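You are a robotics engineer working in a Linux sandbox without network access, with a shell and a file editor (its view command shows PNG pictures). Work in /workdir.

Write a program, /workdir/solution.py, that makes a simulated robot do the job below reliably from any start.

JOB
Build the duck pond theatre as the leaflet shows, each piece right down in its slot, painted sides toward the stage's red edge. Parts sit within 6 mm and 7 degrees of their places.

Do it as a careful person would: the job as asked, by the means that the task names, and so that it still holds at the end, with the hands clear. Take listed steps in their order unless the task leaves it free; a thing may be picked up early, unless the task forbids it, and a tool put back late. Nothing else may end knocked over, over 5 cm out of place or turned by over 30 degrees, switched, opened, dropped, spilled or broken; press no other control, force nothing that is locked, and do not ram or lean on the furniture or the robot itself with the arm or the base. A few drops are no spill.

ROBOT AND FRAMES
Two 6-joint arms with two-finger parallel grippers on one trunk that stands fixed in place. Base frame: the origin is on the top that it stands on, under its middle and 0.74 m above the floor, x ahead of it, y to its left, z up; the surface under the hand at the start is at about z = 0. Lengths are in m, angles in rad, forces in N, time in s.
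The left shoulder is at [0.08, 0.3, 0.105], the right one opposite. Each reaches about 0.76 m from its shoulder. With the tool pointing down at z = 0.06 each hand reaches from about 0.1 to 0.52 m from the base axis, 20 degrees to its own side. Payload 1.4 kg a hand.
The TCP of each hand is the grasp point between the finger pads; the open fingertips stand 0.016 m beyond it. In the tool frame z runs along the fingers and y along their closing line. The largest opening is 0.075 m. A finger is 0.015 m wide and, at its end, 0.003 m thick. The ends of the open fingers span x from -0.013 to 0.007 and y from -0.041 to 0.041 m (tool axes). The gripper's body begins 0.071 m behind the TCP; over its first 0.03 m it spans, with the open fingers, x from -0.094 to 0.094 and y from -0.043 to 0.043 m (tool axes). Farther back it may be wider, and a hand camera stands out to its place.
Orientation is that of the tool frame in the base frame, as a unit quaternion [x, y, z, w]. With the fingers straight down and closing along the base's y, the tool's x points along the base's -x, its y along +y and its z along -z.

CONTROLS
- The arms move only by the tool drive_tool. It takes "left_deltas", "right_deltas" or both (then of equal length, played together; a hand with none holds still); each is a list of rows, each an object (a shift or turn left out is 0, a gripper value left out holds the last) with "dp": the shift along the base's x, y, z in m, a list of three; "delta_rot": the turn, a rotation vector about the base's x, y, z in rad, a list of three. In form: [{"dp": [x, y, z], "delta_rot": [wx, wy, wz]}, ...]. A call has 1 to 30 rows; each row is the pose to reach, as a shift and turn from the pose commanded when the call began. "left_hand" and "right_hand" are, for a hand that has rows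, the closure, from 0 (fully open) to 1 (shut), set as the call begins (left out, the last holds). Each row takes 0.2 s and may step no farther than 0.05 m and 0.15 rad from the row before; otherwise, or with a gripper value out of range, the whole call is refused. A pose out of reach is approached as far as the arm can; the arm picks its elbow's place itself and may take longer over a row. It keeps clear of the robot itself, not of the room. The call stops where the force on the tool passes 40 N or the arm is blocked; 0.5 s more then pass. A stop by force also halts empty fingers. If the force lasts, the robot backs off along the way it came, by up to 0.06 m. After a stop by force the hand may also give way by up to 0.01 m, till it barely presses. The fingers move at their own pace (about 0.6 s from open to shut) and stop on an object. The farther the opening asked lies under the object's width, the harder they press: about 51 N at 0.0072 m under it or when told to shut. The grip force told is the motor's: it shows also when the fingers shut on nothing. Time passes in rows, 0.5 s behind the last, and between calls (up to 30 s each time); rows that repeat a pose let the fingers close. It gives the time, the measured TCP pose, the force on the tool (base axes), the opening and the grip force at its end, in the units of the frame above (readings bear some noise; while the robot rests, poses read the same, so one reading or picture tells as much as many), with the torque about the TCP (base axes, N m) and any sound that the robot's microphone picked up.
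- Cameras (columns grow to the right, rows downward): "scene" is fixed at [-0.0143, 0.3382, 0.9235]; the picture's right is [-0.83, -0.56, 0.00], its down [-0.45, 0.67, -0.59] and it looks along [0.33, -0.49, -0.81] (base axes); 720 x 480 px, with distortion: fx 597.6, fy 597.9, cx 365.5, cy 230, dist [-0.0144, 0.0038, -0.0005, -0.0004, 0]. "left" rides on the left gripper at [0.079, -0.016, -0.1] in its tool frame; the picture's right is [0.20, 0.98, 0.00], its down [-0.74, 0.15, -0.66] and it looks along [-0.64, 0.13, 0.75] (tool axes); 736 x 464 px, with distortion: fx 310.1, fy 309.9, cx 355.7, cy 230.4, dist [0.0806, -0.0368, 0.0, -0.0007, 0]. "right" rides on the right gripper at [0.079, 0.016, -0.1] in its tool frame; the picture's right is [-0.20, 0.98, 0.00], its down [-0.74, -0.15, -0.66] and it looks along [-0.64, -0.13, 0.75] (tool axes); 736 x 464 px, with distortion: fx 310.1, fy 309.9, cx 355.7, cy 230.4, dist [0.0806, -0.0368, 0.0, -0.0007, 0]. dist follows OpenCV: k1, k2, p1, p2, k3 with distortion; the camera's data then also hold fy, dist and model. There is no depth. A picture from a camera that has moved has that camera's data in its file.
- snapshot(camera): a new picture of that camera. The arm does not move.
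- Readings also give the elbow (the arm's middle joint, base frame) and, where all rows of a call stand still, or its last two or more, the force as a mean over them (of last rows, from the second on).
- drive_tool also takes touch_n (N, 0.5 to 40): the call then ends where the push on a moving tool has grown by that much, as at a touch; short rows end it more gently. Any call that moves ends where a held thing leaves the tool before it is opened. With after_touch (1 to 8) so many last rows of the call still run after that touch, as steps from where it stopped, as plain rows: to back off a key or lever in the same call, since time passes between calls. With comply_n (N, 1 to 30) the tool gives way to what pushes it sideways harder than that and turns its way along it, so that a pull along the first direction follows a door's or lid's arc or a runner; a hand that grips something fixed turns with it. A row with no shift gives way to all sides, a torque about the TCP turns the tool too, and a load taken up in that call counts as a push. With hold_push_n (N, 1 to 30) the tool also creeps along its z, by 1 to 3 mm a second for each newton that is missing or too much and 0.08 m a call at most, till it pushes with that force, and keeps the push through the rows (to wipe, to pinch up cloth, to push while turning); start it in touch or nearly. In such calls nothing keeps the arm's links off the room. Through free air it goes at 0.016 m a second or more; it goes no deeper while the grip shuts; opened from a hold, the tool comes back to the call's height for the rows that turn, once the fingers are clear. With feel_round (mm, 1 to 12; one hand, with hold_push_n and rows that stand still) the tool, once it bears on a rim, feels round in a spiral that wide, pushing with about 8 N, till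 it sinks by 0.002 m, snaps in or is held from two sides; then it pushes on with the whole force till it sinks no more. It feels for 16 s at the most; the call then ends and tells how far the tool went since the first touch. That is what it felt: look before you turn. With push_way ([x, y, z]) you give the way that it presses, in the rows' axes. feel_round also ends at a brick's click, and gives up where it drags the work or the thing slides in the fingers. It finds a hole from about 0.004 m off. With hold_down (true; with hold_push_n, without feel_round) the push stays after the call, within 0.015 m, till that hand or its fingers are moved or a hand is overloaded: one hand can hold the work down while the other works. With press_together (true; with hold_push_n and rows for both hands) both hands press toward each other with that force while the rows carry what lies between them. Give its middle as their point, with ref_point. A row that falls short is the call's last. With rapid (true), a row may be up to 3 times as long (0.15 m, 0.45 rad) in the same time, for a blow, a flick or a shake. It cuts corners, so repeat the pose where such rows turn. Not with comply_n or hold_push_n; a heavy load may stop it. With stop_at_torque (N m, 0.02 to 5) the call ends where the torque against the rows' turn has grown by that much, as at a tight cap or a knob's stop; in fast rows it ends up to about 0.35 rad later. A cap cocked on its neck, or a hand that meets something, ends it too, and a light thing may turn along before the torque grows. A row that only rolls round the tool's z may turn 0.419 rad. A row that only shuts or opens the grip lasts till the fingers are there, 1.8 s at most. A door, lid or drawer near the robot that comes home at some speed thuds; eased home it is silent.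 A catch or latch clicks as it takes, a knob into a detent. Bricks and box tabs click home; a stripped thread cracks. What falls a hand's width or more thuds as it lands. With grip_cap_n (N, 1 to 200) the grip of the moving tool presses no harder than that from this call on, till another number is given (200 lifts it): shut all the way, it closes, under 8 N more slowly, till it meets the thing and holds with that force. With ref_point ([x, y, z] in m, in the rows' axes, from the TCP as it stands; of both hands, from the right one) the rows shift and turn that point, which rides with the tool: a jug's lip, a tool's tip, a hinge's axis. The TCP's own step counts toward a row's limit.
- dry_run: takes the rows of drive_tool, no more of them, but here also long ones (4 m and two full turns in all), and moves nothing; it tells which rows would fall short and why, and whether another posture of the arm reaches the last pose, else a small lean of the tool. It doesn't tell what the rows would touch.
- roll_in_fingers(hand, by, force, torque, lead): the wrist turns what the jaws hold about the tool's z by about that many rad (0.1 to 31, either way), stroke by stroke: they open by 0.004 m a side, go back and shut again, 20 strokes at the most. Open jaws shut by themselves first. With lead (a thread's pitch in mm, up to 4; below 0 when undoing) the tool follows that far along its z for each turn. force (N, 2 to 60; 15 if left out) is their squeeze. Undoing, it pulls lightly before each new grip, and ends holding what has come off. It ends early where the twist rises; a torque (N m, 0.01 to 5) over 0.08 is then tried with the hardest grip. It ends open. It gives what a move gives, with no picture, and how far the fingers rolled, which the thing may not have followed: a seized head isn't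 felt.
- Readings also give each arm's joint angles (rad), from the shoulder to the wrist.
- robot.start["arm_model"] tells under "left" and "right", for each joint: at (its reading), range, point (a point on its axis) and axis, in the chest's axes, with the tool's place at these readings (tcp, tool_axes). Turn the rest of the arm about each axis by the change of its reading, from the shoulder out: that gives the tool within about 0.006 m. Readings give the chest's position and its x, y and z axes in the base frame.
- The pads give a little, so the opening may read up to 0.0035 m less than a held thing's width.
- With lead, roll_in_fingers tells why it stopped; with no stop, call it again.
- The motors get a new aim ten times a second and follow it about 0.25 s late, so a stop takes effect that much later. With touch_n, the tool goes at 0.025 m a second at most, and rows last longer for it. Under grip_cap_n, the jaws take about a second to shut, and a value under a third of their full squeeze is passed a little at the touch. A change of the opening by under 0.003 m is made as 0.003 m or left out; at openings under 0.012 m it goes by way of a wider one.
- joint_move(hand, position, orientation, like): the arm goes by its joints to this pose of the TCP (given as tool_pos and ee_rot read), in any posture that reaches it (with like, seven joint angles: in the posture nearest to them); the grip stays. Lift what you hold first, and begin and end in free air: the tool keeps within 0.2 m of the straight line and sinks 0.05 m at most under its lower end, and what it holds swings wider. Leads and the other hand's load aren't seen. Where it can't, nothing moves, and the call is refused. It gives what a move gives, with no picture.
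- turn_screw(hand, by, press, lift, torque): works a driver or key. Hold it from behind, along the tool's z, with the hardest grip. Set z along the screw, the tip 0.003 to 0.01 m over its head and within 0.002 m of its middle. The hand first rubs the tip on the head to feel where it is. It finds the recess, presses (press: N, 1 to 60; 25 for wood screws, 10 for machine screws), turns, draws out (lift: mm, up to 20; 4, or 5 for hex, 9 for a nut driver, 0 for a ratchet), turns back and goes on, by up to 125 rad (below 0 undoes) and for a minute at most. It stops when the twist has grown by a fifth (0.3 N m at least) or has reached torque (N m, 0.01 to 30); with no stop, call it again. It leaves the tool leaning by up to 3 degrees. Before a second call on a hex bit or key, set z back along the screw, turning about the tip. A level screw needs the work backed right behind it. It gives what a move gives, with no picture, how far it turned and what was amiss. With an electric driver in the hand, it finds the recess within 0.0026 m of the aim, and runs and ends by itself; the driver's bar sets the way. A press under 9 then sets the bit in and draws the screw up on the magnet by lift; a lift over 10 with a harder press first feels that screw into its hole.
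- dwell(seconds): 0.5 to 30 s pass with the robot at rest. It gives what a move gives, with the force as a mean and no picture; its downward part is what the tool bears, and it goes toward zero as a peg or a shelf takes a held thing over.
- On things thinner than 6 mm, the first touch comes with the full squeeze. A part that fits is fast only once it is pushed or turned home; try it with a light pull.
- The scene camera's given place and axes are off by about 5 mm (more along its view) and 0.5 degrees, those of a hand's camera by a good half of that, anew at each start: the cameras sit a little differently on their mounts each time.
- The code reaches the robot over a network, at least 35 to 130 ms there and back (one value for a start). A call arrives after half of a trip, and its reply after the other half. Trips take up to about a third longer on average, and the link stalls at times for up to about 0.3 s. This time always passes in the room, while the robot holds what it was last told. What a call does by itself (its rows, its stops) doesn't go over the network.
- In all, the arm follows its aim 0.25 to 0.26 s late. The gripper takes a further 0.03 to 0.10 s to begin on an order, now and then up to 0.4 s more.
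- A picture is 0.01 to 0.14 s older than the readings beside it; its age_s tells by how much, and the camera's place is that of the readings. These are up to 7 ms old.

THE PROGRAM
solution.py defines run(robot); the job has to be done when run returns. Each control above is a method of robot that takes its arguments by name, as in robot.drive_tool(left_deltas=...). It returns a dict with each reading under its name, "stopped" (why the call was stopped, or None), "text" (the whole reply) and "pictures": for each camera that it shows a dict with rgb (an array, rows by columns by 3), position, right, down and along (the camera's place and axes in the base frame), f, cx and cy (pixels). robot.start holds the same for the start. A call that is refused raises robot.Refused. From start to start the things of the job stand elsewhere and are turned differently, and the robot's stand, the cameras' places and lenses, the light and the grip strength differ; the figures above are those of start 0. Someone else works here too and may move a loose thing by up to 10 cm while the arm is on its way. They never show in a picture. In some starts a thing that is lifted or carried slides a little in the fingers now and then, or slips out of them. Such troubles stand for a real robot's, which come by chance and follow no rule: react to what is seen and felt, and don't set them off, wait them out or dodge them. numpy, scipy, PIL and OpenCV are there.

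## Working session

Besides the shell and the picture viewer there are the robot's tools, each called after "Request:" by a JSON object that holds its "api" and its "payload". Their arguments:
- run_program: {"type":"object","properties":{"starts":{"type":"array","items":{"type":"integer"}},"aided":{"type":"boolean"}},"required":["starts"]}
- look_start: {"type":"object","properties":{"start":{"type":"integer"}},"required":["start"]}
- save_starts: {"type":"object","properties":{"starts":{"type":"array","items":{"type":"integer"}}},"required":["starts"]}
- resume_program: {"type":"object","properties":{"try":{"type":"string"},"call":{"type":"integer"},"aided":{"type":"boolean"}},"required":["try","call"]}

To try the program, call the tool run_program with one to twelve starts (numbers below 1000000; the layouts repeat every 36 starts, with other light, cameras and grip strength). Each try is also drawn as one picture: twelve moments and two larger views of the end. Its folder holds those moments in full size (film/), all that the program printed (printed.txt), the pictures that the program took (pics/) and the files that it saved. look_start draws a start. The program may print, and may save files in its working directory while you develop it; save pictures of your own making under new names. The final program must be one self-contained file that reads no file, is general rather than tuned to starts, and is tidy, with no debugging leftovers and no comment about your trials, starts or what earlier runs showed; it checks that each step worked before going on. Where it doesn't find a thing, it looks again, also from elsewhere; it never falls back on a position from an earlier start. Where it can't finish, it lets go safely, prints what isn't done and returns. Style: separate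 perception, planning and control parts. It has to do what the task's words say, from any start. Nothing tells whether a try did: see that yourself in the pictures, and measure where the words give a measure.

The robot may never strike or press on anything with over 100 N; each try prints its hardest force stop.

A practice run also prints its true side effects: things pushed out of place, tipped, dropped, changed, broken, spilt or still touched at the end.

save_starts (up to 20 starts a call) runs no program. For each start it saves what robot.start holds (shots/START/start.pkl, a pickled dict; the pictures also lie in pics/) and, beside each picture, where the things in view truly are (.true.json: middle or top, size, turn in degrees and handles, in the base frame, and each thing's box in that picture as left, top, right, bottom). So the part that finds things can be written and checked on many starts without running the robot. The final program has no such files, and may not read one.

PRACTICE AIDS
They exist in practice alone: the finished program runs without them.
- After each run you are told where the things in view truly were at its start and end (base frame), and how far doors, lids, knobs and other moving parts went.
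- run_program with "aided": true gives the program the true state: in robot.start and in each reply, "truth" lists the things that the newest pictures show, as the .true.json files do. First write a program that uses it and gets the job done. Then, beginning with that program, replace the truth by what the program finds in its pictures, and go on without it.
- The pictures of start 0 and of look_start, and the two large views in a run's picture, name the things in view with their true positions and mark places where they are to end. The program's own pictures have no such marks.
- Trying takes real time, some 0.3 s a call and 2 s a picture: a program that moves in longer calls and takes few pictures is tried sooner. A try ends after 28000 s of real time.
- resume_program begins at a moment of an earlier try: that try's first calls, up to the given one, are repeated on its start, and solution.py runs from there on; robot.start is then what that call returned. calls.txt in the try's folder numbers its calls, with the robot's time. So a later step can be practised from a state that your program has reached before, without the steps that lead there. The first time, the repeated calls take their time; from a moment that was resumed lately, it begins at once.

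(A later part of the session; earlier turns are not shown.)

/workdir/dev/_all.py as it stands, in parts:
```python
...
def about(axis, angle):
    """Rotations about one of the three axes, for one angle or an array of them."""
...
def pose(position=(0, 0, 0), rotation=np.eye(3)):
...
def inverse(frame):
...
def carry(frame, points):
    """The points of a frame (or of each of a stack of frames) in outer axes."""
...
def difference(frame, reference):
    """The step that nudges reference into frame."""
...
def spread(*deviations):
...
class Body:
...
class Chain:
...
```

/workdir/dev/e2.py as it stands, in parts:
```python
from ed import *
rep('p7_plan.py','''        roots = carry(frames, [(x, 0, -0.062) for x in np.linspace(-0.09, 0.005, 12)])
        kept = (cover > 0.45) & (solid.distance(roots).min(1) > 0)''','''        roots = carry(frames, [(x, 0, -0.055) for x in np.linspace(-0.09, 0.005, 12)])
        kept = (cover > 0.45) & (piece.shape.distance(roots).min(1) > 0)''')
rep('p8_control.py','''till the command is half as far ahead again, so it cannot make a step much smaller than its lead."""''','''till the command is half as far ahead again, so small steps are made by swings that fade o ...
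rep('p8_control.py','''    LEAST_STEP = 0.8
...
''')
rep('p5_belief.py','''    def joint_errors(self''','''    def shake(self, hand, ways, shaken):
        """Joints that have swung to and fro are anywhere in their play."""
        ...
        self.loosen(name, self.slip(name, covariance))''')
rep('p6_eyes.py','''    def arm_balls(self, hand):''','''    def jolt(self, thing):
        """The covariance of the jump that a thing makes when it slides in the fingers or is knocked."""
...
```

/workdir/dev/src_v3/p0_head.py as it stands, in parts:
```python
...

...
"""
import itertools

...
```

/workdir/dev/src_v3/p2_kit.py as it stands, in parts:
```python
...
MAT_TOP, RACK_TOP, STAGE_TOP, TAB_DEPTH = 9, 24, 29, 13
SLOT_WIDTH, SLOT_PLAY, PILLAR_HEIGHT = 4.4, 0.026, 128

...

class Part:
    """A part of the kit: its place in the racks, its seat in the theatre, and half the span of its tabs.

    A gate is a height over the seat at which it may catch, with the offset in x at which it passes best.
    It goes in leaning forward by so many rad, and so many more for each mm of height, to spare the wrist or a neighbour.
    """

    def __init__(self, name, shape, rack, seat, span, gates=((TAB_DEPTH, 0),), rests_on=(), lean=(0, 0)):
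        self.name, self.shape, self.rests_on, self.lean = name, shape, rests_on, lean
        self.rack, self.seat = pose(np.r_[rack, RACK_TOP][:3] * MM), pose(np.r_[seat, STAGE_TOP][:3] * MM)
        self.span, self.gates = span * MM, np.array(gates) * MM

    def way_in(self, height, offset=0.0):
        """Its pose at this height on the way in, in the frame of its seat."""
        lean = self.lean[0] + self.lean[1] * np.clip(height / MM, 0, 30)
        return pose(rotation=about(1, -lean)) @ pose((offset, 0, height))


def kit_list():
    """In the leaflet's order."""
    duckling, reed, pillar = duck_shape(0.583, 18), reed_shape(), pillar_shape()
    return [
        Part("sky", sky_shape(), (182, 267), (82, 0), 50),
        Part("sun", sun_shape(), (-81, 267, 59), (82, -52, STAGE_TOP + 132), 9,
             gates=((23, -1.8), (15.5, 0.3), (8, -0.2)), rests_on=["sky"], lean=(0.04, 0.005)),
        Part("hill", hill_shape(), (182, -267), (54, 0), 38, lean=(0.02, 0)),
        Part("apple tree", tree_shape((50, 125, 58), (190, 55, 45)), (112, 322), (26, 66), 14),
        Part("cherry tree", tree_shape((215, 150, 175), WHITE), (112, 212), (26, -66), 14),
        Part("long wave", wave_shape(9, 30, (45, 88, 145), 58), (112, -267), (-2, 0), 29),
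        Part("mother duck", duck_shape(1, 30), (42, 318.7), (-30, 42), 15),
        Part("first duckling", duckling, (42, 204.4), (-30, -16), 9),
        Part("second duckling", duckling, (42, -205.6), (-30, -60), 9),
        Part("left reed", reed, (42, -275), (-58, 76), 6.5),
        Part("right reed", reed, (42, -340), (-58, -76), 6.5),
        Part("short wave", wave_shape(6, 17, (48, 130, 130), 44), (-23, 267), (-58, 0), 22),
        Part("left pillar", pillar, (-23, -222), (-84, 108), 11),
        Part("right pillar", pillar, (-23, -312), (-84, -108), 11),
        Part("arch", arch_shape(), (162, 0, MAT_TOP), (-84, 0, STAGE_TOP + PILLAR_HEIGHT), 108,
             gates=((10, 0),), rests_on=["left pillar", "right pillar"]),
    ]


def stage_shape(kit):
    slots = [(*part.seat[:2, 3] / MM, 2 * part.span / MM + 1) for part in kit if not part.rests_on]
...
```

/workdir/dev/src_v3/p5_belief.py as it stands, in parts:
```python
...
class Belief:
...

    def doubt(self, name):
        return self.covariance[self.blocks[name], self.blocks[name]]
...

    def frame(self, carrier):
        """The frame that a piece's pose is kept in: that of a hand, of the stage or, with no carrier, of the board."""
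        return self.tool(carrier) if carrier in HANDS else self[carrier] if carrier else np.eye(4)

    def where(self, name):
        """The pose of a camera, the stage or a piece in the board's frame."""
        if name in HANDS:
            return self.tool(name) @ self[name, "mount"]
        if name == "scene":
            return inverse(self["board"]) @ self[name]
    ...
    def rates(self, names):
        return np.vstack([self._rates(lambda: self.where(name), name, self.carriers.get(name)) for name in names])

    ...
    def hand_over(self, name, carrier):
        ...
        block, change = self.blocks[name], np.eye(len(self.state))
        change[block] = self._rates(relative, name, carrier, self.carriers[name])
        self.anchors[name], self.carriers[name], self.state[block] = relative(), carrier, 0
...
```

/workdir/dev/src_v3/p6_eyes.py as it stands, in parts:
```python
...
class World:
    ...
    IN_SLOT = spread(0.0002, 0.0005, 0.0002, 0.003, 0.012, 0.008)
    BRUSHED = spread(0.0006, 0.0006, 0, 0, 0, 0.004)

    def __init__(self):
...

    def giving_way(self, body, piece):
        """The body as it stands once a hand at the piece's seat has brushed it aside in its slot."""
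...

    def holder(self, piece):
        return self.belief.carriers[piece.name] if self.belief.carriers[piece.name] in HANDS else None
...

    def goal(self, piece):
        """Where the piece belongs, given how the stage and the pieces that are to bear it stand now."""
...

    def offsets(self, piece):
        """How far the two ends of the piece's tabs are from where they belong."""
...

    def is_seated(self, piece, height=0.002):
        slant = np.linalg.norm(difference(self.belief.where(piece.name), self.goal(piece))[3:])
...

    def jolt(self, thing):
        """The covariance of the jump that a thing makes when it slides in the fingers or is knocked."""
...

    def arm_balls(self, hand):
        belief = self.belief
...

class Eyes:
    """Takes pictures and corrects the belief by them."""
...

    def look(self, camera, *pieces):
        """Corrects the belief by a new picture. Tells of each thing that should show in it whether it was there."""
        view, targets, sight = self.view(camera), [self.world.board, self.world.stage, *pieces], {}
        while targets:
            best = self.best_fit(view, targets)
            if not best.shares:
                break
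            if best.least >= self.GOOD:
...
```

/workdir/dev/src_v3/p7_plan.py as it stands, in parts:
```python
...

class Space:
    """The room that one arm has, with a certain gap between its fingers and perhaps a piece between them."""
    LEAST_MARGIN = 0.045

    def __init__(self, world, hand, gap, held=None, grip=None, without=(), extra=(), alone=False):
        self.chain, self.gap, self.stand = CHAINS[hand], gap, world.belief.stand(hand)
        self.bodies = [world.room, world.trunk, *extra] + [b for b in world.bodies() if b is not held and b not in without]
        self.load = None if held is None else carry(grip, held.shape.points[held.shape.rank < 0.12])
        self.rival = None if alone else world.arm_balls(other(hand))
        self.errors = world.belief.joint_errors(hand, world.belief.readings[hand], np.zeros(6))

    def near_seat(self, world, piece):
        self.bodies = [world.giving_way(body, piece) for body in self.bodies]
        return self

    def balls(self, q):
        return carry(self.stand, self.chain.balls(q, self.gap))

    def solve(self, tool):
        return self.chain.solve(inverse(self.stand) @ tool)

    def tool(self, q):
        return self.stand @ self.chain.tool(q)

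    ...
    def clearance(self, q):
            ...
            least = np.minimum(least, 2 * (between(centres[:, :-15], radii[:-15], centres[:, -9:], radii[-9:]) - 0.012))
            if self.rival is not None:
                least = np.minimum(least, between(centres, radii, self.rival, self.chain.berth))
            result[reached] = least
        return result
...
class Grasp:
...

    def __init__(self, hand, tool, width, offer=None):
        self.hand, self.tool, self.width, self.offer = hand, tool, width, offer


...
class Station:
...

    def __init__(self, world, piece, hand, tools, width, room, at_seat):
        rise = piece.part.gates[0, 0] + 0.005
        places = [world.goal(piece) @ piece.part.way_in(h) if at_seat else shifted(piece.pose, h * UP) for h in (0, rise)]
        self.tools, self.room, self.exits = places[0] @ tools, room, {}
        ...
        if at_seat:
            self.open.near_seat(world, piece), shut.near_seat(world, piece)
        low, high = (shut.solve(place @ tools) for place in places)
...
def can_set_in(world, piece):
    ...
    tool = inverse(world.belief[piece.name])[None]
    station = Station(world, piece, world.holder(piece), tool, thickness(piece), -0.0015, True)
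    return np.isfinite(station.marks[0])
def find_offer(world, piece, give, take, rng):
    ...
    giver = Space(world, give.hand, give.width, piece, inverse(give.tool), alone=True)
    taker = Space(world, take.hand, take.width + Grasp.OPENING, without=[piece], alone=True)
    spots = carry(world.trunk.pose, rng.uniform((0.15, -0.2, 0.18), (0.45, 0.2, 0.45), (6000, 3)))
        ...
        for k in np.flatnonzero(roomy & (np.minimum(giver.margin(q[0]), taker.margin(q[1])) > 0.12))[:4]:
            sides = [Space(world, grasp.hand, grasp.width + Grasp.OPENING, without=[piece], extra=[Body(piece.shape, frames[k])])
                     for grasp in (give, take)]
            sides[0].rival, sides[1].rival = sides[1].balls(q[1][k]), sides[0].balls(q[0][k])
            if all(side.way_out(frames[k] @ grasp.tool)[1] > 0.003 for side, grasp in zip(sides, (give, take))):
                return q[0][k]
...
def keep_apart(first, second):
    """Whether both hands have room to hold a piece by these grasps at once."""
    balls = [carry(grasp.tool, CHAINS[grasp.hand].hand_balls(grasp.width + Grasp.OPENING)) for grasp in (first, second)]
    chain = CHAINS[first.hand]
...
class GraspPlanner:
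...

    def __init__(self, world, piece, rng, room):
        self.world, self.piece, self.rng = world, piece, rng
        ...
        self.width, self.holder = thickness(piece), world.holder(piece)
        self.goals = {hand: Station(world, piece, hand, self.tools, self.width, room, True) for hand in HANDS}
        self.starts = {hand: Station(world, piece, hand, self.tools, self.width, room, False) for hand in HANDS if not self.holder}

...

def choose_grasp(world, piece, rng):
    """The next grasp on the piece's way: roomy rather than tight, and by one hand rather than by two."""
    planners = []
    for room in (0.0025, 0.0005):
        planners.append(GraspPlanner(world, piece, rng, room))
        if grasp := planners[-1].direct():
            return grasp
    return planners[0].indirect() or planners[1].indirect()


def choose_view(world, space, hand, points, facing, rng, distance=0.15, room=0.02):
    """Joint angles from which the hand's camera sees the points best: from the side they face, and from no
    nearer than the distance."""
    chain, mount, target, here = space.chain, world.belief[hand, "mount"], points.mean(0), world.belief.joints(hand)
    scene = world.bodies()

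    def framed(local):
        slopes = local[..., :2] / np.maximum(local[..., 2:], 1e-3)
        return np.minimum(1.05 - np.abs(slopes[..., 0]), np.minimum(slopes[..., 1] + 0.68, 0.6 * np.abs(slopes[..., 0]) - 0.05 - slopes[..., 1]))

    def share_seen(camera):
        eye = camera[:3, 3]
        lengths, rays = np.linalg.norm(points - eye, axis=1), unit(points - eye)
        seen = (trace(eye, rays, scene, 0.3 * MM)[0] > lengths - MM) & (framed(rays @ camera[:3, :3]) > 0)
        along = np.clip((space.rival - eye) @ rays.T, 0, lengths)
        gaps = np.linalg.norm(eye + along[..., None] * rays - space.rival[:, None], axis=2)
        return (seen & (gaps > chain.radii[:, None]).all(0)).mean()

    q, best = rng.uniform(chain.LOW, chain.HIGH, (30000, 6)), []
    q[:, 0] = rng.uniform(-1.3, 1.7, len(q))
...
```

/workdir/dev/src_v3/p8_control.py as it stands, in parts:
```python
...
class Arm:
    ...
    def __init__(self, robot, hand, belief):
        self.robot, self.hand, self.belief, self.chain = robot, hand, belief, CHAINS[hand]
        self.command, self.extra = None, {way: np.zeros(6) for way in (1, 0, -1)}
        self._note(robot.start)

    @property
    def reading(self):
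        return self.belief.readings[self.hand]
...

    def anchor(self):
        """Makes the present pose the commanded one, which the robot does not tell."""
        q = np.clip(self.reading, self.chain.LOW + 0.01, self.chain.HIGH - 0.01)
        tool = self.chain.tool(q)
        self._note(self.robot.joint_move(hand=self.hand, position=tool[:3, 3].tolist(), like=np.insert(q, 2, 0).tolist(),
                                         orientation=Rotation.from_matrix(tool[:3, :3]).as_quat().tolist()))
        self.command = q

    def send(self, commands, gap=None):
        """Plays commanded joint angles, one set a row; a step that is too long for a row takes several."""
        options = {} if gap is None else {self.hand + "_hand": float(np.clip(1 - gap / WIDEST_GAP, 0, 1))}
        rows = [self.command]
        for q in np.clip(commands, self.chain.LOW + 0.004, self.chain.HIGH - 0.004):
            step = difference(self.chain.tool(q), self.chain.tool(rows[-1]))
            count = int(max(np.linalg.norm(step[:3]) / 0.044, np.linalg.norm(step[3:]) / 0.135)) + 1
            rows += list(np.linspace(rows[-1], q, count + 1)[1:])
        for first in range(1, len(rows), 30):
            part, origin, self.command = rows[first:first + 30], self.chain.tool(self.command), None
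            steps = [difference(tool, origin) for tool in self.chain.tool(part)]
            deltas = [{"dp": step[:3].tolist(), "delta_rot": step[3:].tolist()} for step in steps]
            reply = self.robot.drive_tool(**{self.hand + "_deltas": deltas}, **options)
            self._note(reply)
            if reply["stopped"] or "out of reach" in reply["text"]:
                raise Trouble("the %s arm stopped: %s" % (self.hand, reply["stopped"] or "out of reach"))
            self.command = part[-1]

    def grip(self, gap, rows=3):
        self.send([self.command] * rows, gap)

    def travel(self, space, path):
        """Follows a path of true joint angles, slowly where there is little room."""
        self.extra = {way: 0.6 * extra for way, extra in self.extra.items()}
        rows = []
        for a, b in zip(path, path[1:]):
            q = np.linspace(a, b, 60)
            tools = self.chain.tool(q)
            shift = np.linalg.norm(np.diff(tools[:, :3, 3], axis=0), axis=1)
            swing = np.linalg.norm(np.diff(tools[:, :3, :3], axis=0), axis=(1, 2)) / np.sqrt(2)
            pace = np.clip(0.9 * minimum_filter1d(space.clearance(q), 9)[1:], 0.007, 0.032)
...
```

```bash
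cd /workdir/dev; rm -rf src_v4; cp -r ../src src_v4; cat > e1.py <<'EOF'
from ed import *
# kit
rep('p2_kit.py','SLOT_WIDTH, SLOT_PLAY, PILLAR_HEIGHT = 4.4, 0.026, 128','SLOT_WIDTH, PILLAR_HEIGHT, NOTCH_DEPTH = 4.4, 128, 8\nSLOT_PLAY = 0.06  # rad that a card can lean either way in its slot')
sub('p2_kit.py','class Part:','def stage_shape','''class Part:
    """A part of the kit: its place in the racks, its seat in the theatre, and half the span of its tabs.

    Its gate is the height over the seat at which it may first catch, and it passes there best at an offset in x.
    It goes in leaning forward by so many rad, and so many more for each mm of height, to spare the wrist or a neighbour.
    """

    def __init__(self, name, shape, rack, seat, span, gate=TAB_DEPTH, offset=0, rests_on=(), lean=(0, 0)):
        self.name, self.shape, self.rests_on, self.lean = name, shape, rests_on, lean
        self.rack, self.seat = pose(np.r_[rack, RACK_TOP][:3] * MM), pose(np.r_[seat, STAGE_TOP][:3] * MM)
        self.span, self.gate, self.offset = span * MM, gate * MM, offset * MM
        self.hangs = len(rests_on) == 1

    def way_in(self, height, offset=0.0):
        """Its pose at this height on the way in, in the frame of its seat."""
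        lean = self.lean[0] + self.lean[1] * np.clip(height / MM - NOTCH_DEPTH, 0, 22)
        return pose((offset, 0, 0), about(1, -lean)) @ pose((0, 0, height))


def kit_list():
    """In the leaflet's order."""
    duckling, reed, pillar = duck_shape(0.583, 18), reed_shape(), pillar_shape()
    return [
        Part("sky", sky_shape(), (182, 267), (82, 0), 50, lean=(0.05, 0)),
        Part("sun", sun_shape(), (-81, 267, 59), (82, -52, STAGE_TOP + 132), 9, 23, -1.8, ["sky"], (0.05, 0.005)),
        Part("hill", hill_shape(), (182, -267), (54, 0), 38, lean=(0.05, 0)),
        Part("apple tree", tree_shape((50, 125, 58), (190, 55, 45)), (112, 322), (26, 66), 14),
        Part("cherry tree", tree_shape((215, 150, 175), WHITE), (112, 212), (26, -66), 14),
        Part("long wave", wave_shape(9, 30, (45, 88, 145), 58), (112, -267), (-2, 0), 29, lean=(0.05, 0)),
        Part("mother duck", duck_shape(1, 30), (42, 318.7), (-30, 42), 15),
        Part("first duckling", duckling, (42, 204.4), (-30, -16), 9),
        Part("second duckling", duckling, (42, -205.6), (-30, -60), 9),
        Part("left reed", reed, (42, -275), (-58, 76), 6.5),
        Part("right reed", reed, (42, -340), (-58, -76), 6.5),
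        Part("short wave", wave_shape(6, 17, (48, 130, 130), 44), (-23, 267), (-58, 0), 22),
        Part("left pillar", pillar, (-23, -222), (-84, 108), 11),
        Part("right pillar", pillar, (-23, -312), (-84, -108), 11),
        Part("arch", arch_shape(), (162, 0, MAT_TOP), (-84, 0, STAGE_TOP + PILLAR_HEIGHT), 108, 10, 0, ["left pillar", "right pillar"]),
    ]


''')
# belief
sub('p5_belief.py','    def frame(self, carrier):','    def where','''    def frame(self, carrier):
        """The frame that a piece's pose is kept in: that of a hand, of another thing or, with no carrier, of the board."""
        return self.tool(carrier) if carrier in HANDS else self.where(carrier) if carrier else np.eye(4)

    def lineage(self, name):
        """The name, that of its carrier, that of the carrier's carrier, and so on."""
        return [name] + self.lineage(self.carriers.get(name)) if name else []

''')
rep('p5_belief.py','self._rates(lambda: self.where(name), name, self.carriers.get(name))','self._rates(lambda: self.where(name), *self.lineage(name))')
rep('p5_belief.py','self._rates(relative, name, carrier, self.carriers[name])','self._rates(relative, *self.lineage(name), *self.lineage(carrier))')
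rep('p5_belief.py','''    def doubt(self, name):''','''    def renew(self, name, covariance):
        """Keeps a thing's pose, but with this doubt in place of what was learnt."""
        self.reset(name, covariance, self[name], self.carriers[name])

    def doubt(self, name):''')
# world
sub('p6_eyes.py','    def giving_way','    def holder','''    def is_built_in(self, body):
        return body in self.pieces.values() and not body.lost and "stage" in self.belief.lineage(body.name)

    def leaning(self, piece, lean):
        """The piece's seat when it, or what bears it, leans forward by this angle in the stage."""
        foot = pose((piece.part.seat[0, 3], 0, STAGE_TOP * MM))
        return self.belief.where("stage") @ foot @ pose(rotation=about(1, -lean)) @ inverse(foot) @ piece.part.seat

    def giving_way(self, body, piece, play):
        """The body as it stands once a hand at the piece's seat has brushed it aside in its slot."""
        side = np.sign(piece.part.seat[0, 3] - body.part.seat[0, 3]) if self.is_built_in(body) else 0
        return Body(body.shape, self.leaning(body, side * play)) if side else body

''')
sub('p6_eyes.py','    def goal(self, piece):','    def offsets','''    def riders(self, piece):
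        return [rider for rider in self.pieces.values() if self.belief.carriers[rider.name] == piece.name and not rider.lost]

    def goal(self, piece):
        """Where the piece belongs, given how the stage and the pieces that are to bear it stand now."""
        seat = piece.part.seat
        goal, bearers = self.belief.where("stage") @ seat, self.bearers(piece)
        places = [self.belief.where(bearer.name) @ inverse(bearer.part.seat) for bearer in bearers]
        if len(bearers) == 1:
            return pose((*(places[0] @ seat)[:2, 3], goal[2, 3]), goal[:3, :3])
        if len(bearers) == 2:
            ends = [carry(place, (*bearer.part.seat[:2, 3], seat[2, 3])) for place, bearer in zip(places, bearers)]
            across = ends[0] - ends[1]
            return pose((*np.mean(ends, 0)[:2], goal[2, 3]), about(2, np.arctan2(-across[0], across[1])))
        return goal

''')
sub('p6_eyes.py','    def is_seated','    def jolt','''    def height(self, piece):
        return self.offsets(piece)[:, 2].max()

    def is_seated(self, piece, height=0.002):
        slant = np.linalg.norm(difference(self.belief.where(piece.name), self.goal(piece))[3:])
        return (np.abs(self.offsets(piece)) < (0.003, 0.003, height)).all() and slant < 0.11

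    def overhang(self, piece):
        """How far leaning has taken the middle of a seated piece from its place."""
        middle = (piece.shape.low + piece.shape.high) / 2
        return abs(carry(inverse(self.leaning(piece, 0)) @ self.belief.where(piece.name), middle)[0] - middle[0])

''')
rep('p6_eyes.py','''    BRUSHED = spread(0.0006, 0.0006, 0, 0, 0, 0.004)
''','''    TIPPED = spread(0.0002, 0.0005, 0.0004, 0.003, 0.04, 0.008)
    BRUSHED = spread(0.0006, 0.0006, 0, 0, 0, 0.004)
''')
sub('p6_eyes.py','    def arm_balls','class Eyes','''    def arm_balls(self, hand, q=None, gap=None):
        """The balls that fill an arm, as it stands or at other joint angles."""
        belief = self.belief
        return carry(belief.stand(hand), CHAINS[hand].balls(belief.joints(hand) if q is None else q, gap or belief.gaps[hand]))

    def read_balls(self, hand, q, gap=None):
        """The same balls in the base frame, where the robot takes them to be from its readings."""
        return CHAINS[hand].balls(q - self.belief.joint_errors(hand, q, np.zeros(6)), gap or self.belief.gaps[hand])


''')
sub('p6_eyes.py','    def look(self, camera','        while targets','''    def look(self, camera, *pieces):
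        return self.examine(self.view(camera), *pieces)

    def examine(self, view, *pieces):
        """Corrects the belief by a picture. Tells of each thing that should show in it whether it was there."""
        targets, sight = [self.world.board, self.world.stage, *pieces], {}
''')
# planning
sub('p7_plan.py','class Space:','    def balls(self, q):','''class Space:
    """The room that one arm has, with a certain gap between its fingers and perhaps a piece between them."""
    LEAST_MARGIN = 0.045

    def __init__(self, world, hand, gap, held=None, grip=None, without=(), extra=(), alone=False):
        self.world, self.hand, self.chain, self.gap, self.stand = world, hand, CHAINS[hand], gap, world.belief.stand(hand)
        self.bodies = [world.room, world.trunk, *extra] + [b for b in world.bodies() if b is not held and b not in without]
        self.load = None if held is None else carry(grip, held.shape.points[held.shape.rank < 0.12])
        self.errors = world.belief.joint_errors(hand, world.belief.readings[hand], np.zeros(6))
        self.rivals = []
        if not alone:
            self.beside(world.belief.joints(other(hand)))

    def beside(self, q, gap=None):
        """Keeps clear of the other arm at these joint angles, in truth and as the robot reckons it."""
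        self.rivals.append((self.world.arm_balls(other(self.hand), q, gap), self.world.read_balls(other(self.hand), q, gap)))
        return self

    def near_seat(self, piece, play=SLOT_PLAY):
        self.bodies = [self.world.giving_way(body, piece, play) for body in self.bodies]
        return self

''')
rep('p7_plan.py','''            if self.rival is not None:
                least = np.minimum(least, between(centres, radii, self.rival, self.chain.berth))
''','''            for true, read in self.rivals:
                apart = between(centres, radii, true, self.chain.berth)
                near = apart < 0.08
                reckoned = between(self.world.read_balls(self.hand, q[near], self.gap), self.chain.radii, read, self.chain.berth)
                least[near] = np.min([least[near], apart[near], reckoned - 0.003], 0)
''')
rep('p7_plan.py','''    def __init__(self, hand, tool, width, offer=None):
        self.hand, self.tool, self.width, self.offer = hand, tool, width, offer
''','''    def __init__(self, hand, tool, width, opening=OPENING):
        self.hand, self.tool, self.width, self.open_gap, self.offer = hand, tool, width, width + opening, None
''')
rep('p7_plan.py','''    def __init__(self, world, piece, hand, tools, width, room, at_seat):
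        rise = piece.part.gates[0, 0] + 0.005
''','''    def __init__(self, world, piece, hand, tools, room, play, at_seat):
        rise, width = piece.part.gate + 0.005, thickness(piece)
''')
rep('p7_plan.py','self.open.near_seat(world, piece), shut.near_seat(world, piece)','self.open.near_seat(piece, play), shut.near_seat(piece, play)')
rep('p7_plan.py','tool, thickness(piece), -0.0015, True)','tool, -0.0015, SLOT_PLAY, True)')
rep('p7_plan.py','''taker = Space(world, take.hand, take.width + Grasp.OPENING,''','''taker = Space(world, take.hand, take.open_gap,''')
rep('p7_plan.py','''            sides = [Space(world, grasp.hand, grasp.width + Grasp.OPENING, without=[piece], extra=[Body(piece.shape, frames[k])])
                     for grasp in (give, take)]
            sides[0].rival, sides[1].rival = sides[1].balls(q[1][k]), sides[0].balls(q[0][k])
''','''            sides = [Space(world, grasp.hand, grasp.open_gap, without=[piece], extra=[Body(piece.shape, frames[k])],
                           alone=True).beside(rival[k], take.open_gap) for grasp, rival in zip((give, take), q[::-1])]
''')
rep('p7_plan.py','hand_balls(grasp.width + Grasp.OPENING)','hand_balls(grasp.open_gap)')
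rep('p7_plan.py','def __init__(self, world, piece, rng, room):','def __init__(self, world, piece, rng, room, play):')
rep('p7_plan.py','self.tools, self.width, room, True)','self.tools, room, play, True)')
rep('p7_plan.py','self.tools, self.width, room, False)','self.tools, room, play, False)')
sub('p7_plan.py','def choose_grasp','def choose_view','''def choose_grasp(world, piece, rng):
    """The next grasp on the piece's way: roomy rather than tight, and by one hand rather than by two."""
    planners = []
    for room, play in ((0.0025, 0), (0.001, SLOT_PLAY / 3), (0.0005, 0.8 * SLOT_PLAY)):
        planners.append(GraspPlanner(world, piece, rng, room, play))
        if grasp := planners[-1].direct():
            return grasp
    return planners[0].indirect() or planners[2].indirect()


def choose_steadying(world, piece):
    """A grasp whose wide open fingers go round the top of a leaning piece and close where it would stand upright."""
    tools, width, opening = face_grasps(piece)[0], thickness(piece), 0.028
    heights = carry(tools, PINCH[None])[:, 0, 2]
    places = world.leaning(piece, 0) @ tools[heights > heights.max() - 0.02]
    options = []
    for hand in HANDS:
        space = Space(world, hand, width + opening, alone=True)
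        q = space.solve(places)
        free = Space(world, hand, width + opening, without=[piece], alone=True).clearance(q)
        marks = 7 * np.minimum(space.margin(q), 0.2) + 100 * np.minimum(free, 0.015) - 5 * np.abs(places[:, 1, 3])
        options += [(marks[k], space, places[k]) for k in np.flatnonzero((free > 0.005) & (space.clearance(q) > 0.001))]
    for _, space, tool in sorted(options, key=lambda option: -option[0])[:40]:
        if space.way_out(tool)[1] > 0.001:
            return Grasp(space.hand, inverse(piece.pose) @ tool, width, opening)
    return None


''')
rep('p7_plan.py','''    scene = world.bodies()

    def framed''','''    scene, rival = world.bodies(), world.arm_balls(other(hand))

    def framed''')
rep('p7_plan.py','(space.rival - eye) @','(rival - eye) @')
rep('p7_plan.py','space.rival[:, None]','rival[:, None]')
# control
sub('p8_control.py','    def anchor(self):','    def grip(','''    def anchor(self):
        """Makes the present pose the commanded one, which the robot does not tell. Near the other arm it may refuse."""
        q = np.clip(self.reading, self.chain.LOW + 0.01, self.chain.HIGH - 0.01)
        tool = self.chain.tool(q)
        with contextlib.suppress(self.robot.Refused):
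            self._note(self.robot.joint_move(hand=self.hand, position=tool[:3, 3].tolist(), like=np.insert(q, 2, 0).tolist(),
                                             orientation=Rotation.from_matrix(tool[:3, :3]).as_quat().tolist()))
            self.command, self.adrift = q, False

    def send(self, commands, gap=None):
        """Plays commanded joint angles, one set a row; a step that is too long for a row takes several."""
        options = {} if gap is None else {self.hand + "_hand": float(np.clip(1 - gap / WIDEST_GAP, 0, 1))}
        rows = [self.command]
        for q in np.clip(commands, self.chain.LOW + 0.004, self.chain.HIGH - 0.004):
            step = difference(self.chain.tool(q), self.chain.tool(rows[-1]))
            count = int(max(np.linalg.norm(step[:3]) / 0.044, np.linalg.norm(step[3:]) / 0.135)) + 1
            rows += list(np.linspace(rows[-1], q, count + 1)[1:])
        for first in range(1, len(rows), 30):
            part, origin = rows[first:first + 30], self.chain.tool(self.command)
            steps = [difference(tool, origin) for tool in self.chain.tool(part)]
            deltas = [{"dp": step[:3].tolist(), "delta_rot": step[3:].tolist()} for step in steps]
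            reply = self.robot.drive_tool(**{self.hand + "_deltas": deltas}, **options)
            self._note(reply)
            if reply["stopped"] or "out of reach" in reply["text"]:
                self.command, self.adrift = self.reading, True
                self.way_back = rows[np.linalg.norm(np.array(rows) - self.reading, axis=1).argmin()::-1]
                raise Trouble("the %s arm stopped: %s" % (self.hand, reply["stopped"] or "out of reach"))
            self.command = part[-1]

    def back_off(self):
        """After a stop, goes back a little along the way it came."""
        rows, self.way_back = self.way_back, []
        here = self.chain.tool(self.reading)[:3, 3]
        rows = list(itertools.takewhile(lambda q: np.linalg.norm(self.chain.tool(q)[:3, 3] - here) < 0.05, rows))
        if rows:
            self.send(rows)

''')
rep('p8_control.py','''        self.command, self.extra = None, {way: np.zeros(6) for way in (1, 0, -1)}
        self._note(robot.start)
''','''        self._note(robot.start)
        self.command, self.adrift, self.way_back = self.reading, True, []
        self.extra = {way: np.zeros(6) for way in (1, 0, -1)}
''')
rep('p0_head.py','import itertools','import contextlib\nimport itertools')
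EOF
python e1.py; sed -i 's/^    if os.path.exists.*//' rig.py; (time timeout 570 python t10.py) 2>&1 | grep -E "^\(|sky|sun|hill|tre|long|real|Error|line"
```

```text
(0.277, -0.16)
   sky       l+1 t -40 (   0, 103) 2s
   sun       r-1 t +40 (   0,  -0) 1s
   hill      r-1 t  +0 (  44,  76) 3s
   apple tre l+1 t -20 (   0,  64) 2s
   long wave r-1 t +20 (  11,  27) 3s
(0.277, -0.21)
   sky       l+1 t -50 (   0, 114) 2s
   sun       r-1 t  +0 (   0,  -3) 1s
   hill      r-1 t -20 (  99,  19) 3s
   apple tre l+1 t -30 (   0,  64) 2s
   long wave r+1 t -20 ( -22,  24) 6s
(0.327, -0.16)
   sky       l+1 t -60 (   0, 125) 2s
   sun       r-1 t +40 (   0,  -0) 1s
   hill      r-1 t -10 ( -44,  32) > l+1 t -50 (  99,  51) 277s
   apple tre l+1 t -30 (   0,  64) 2s
   long wave r-1 t +20 (   0,  24) 3s
(0.327, -0.11)
   sky       r-1 t +70 (   0, 125) 2s
   sun       r-1 t +40 (   0,  -0) 1s
   hill      r-1 t -10 ( -33,  32) > l+1 t -50 (  99,  51) 13s
   apple tre l+1 t -20 (   0,  64) 2s
   long wave r-1 t +40 (  33,  18) 3s
(0.277, -0.06)
   sky       r-1 t +70 (   0, 125) 2s
   sun       r-1 t +40 (   0,  -0) 1s
   hill      r-1 t +10 (  33,  76) 3s
   apple tre l+1 t -10 (   0,  64) 2s
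   long wave r-1 t +40 (  33,  18) 3s
real	7m38.453s
```

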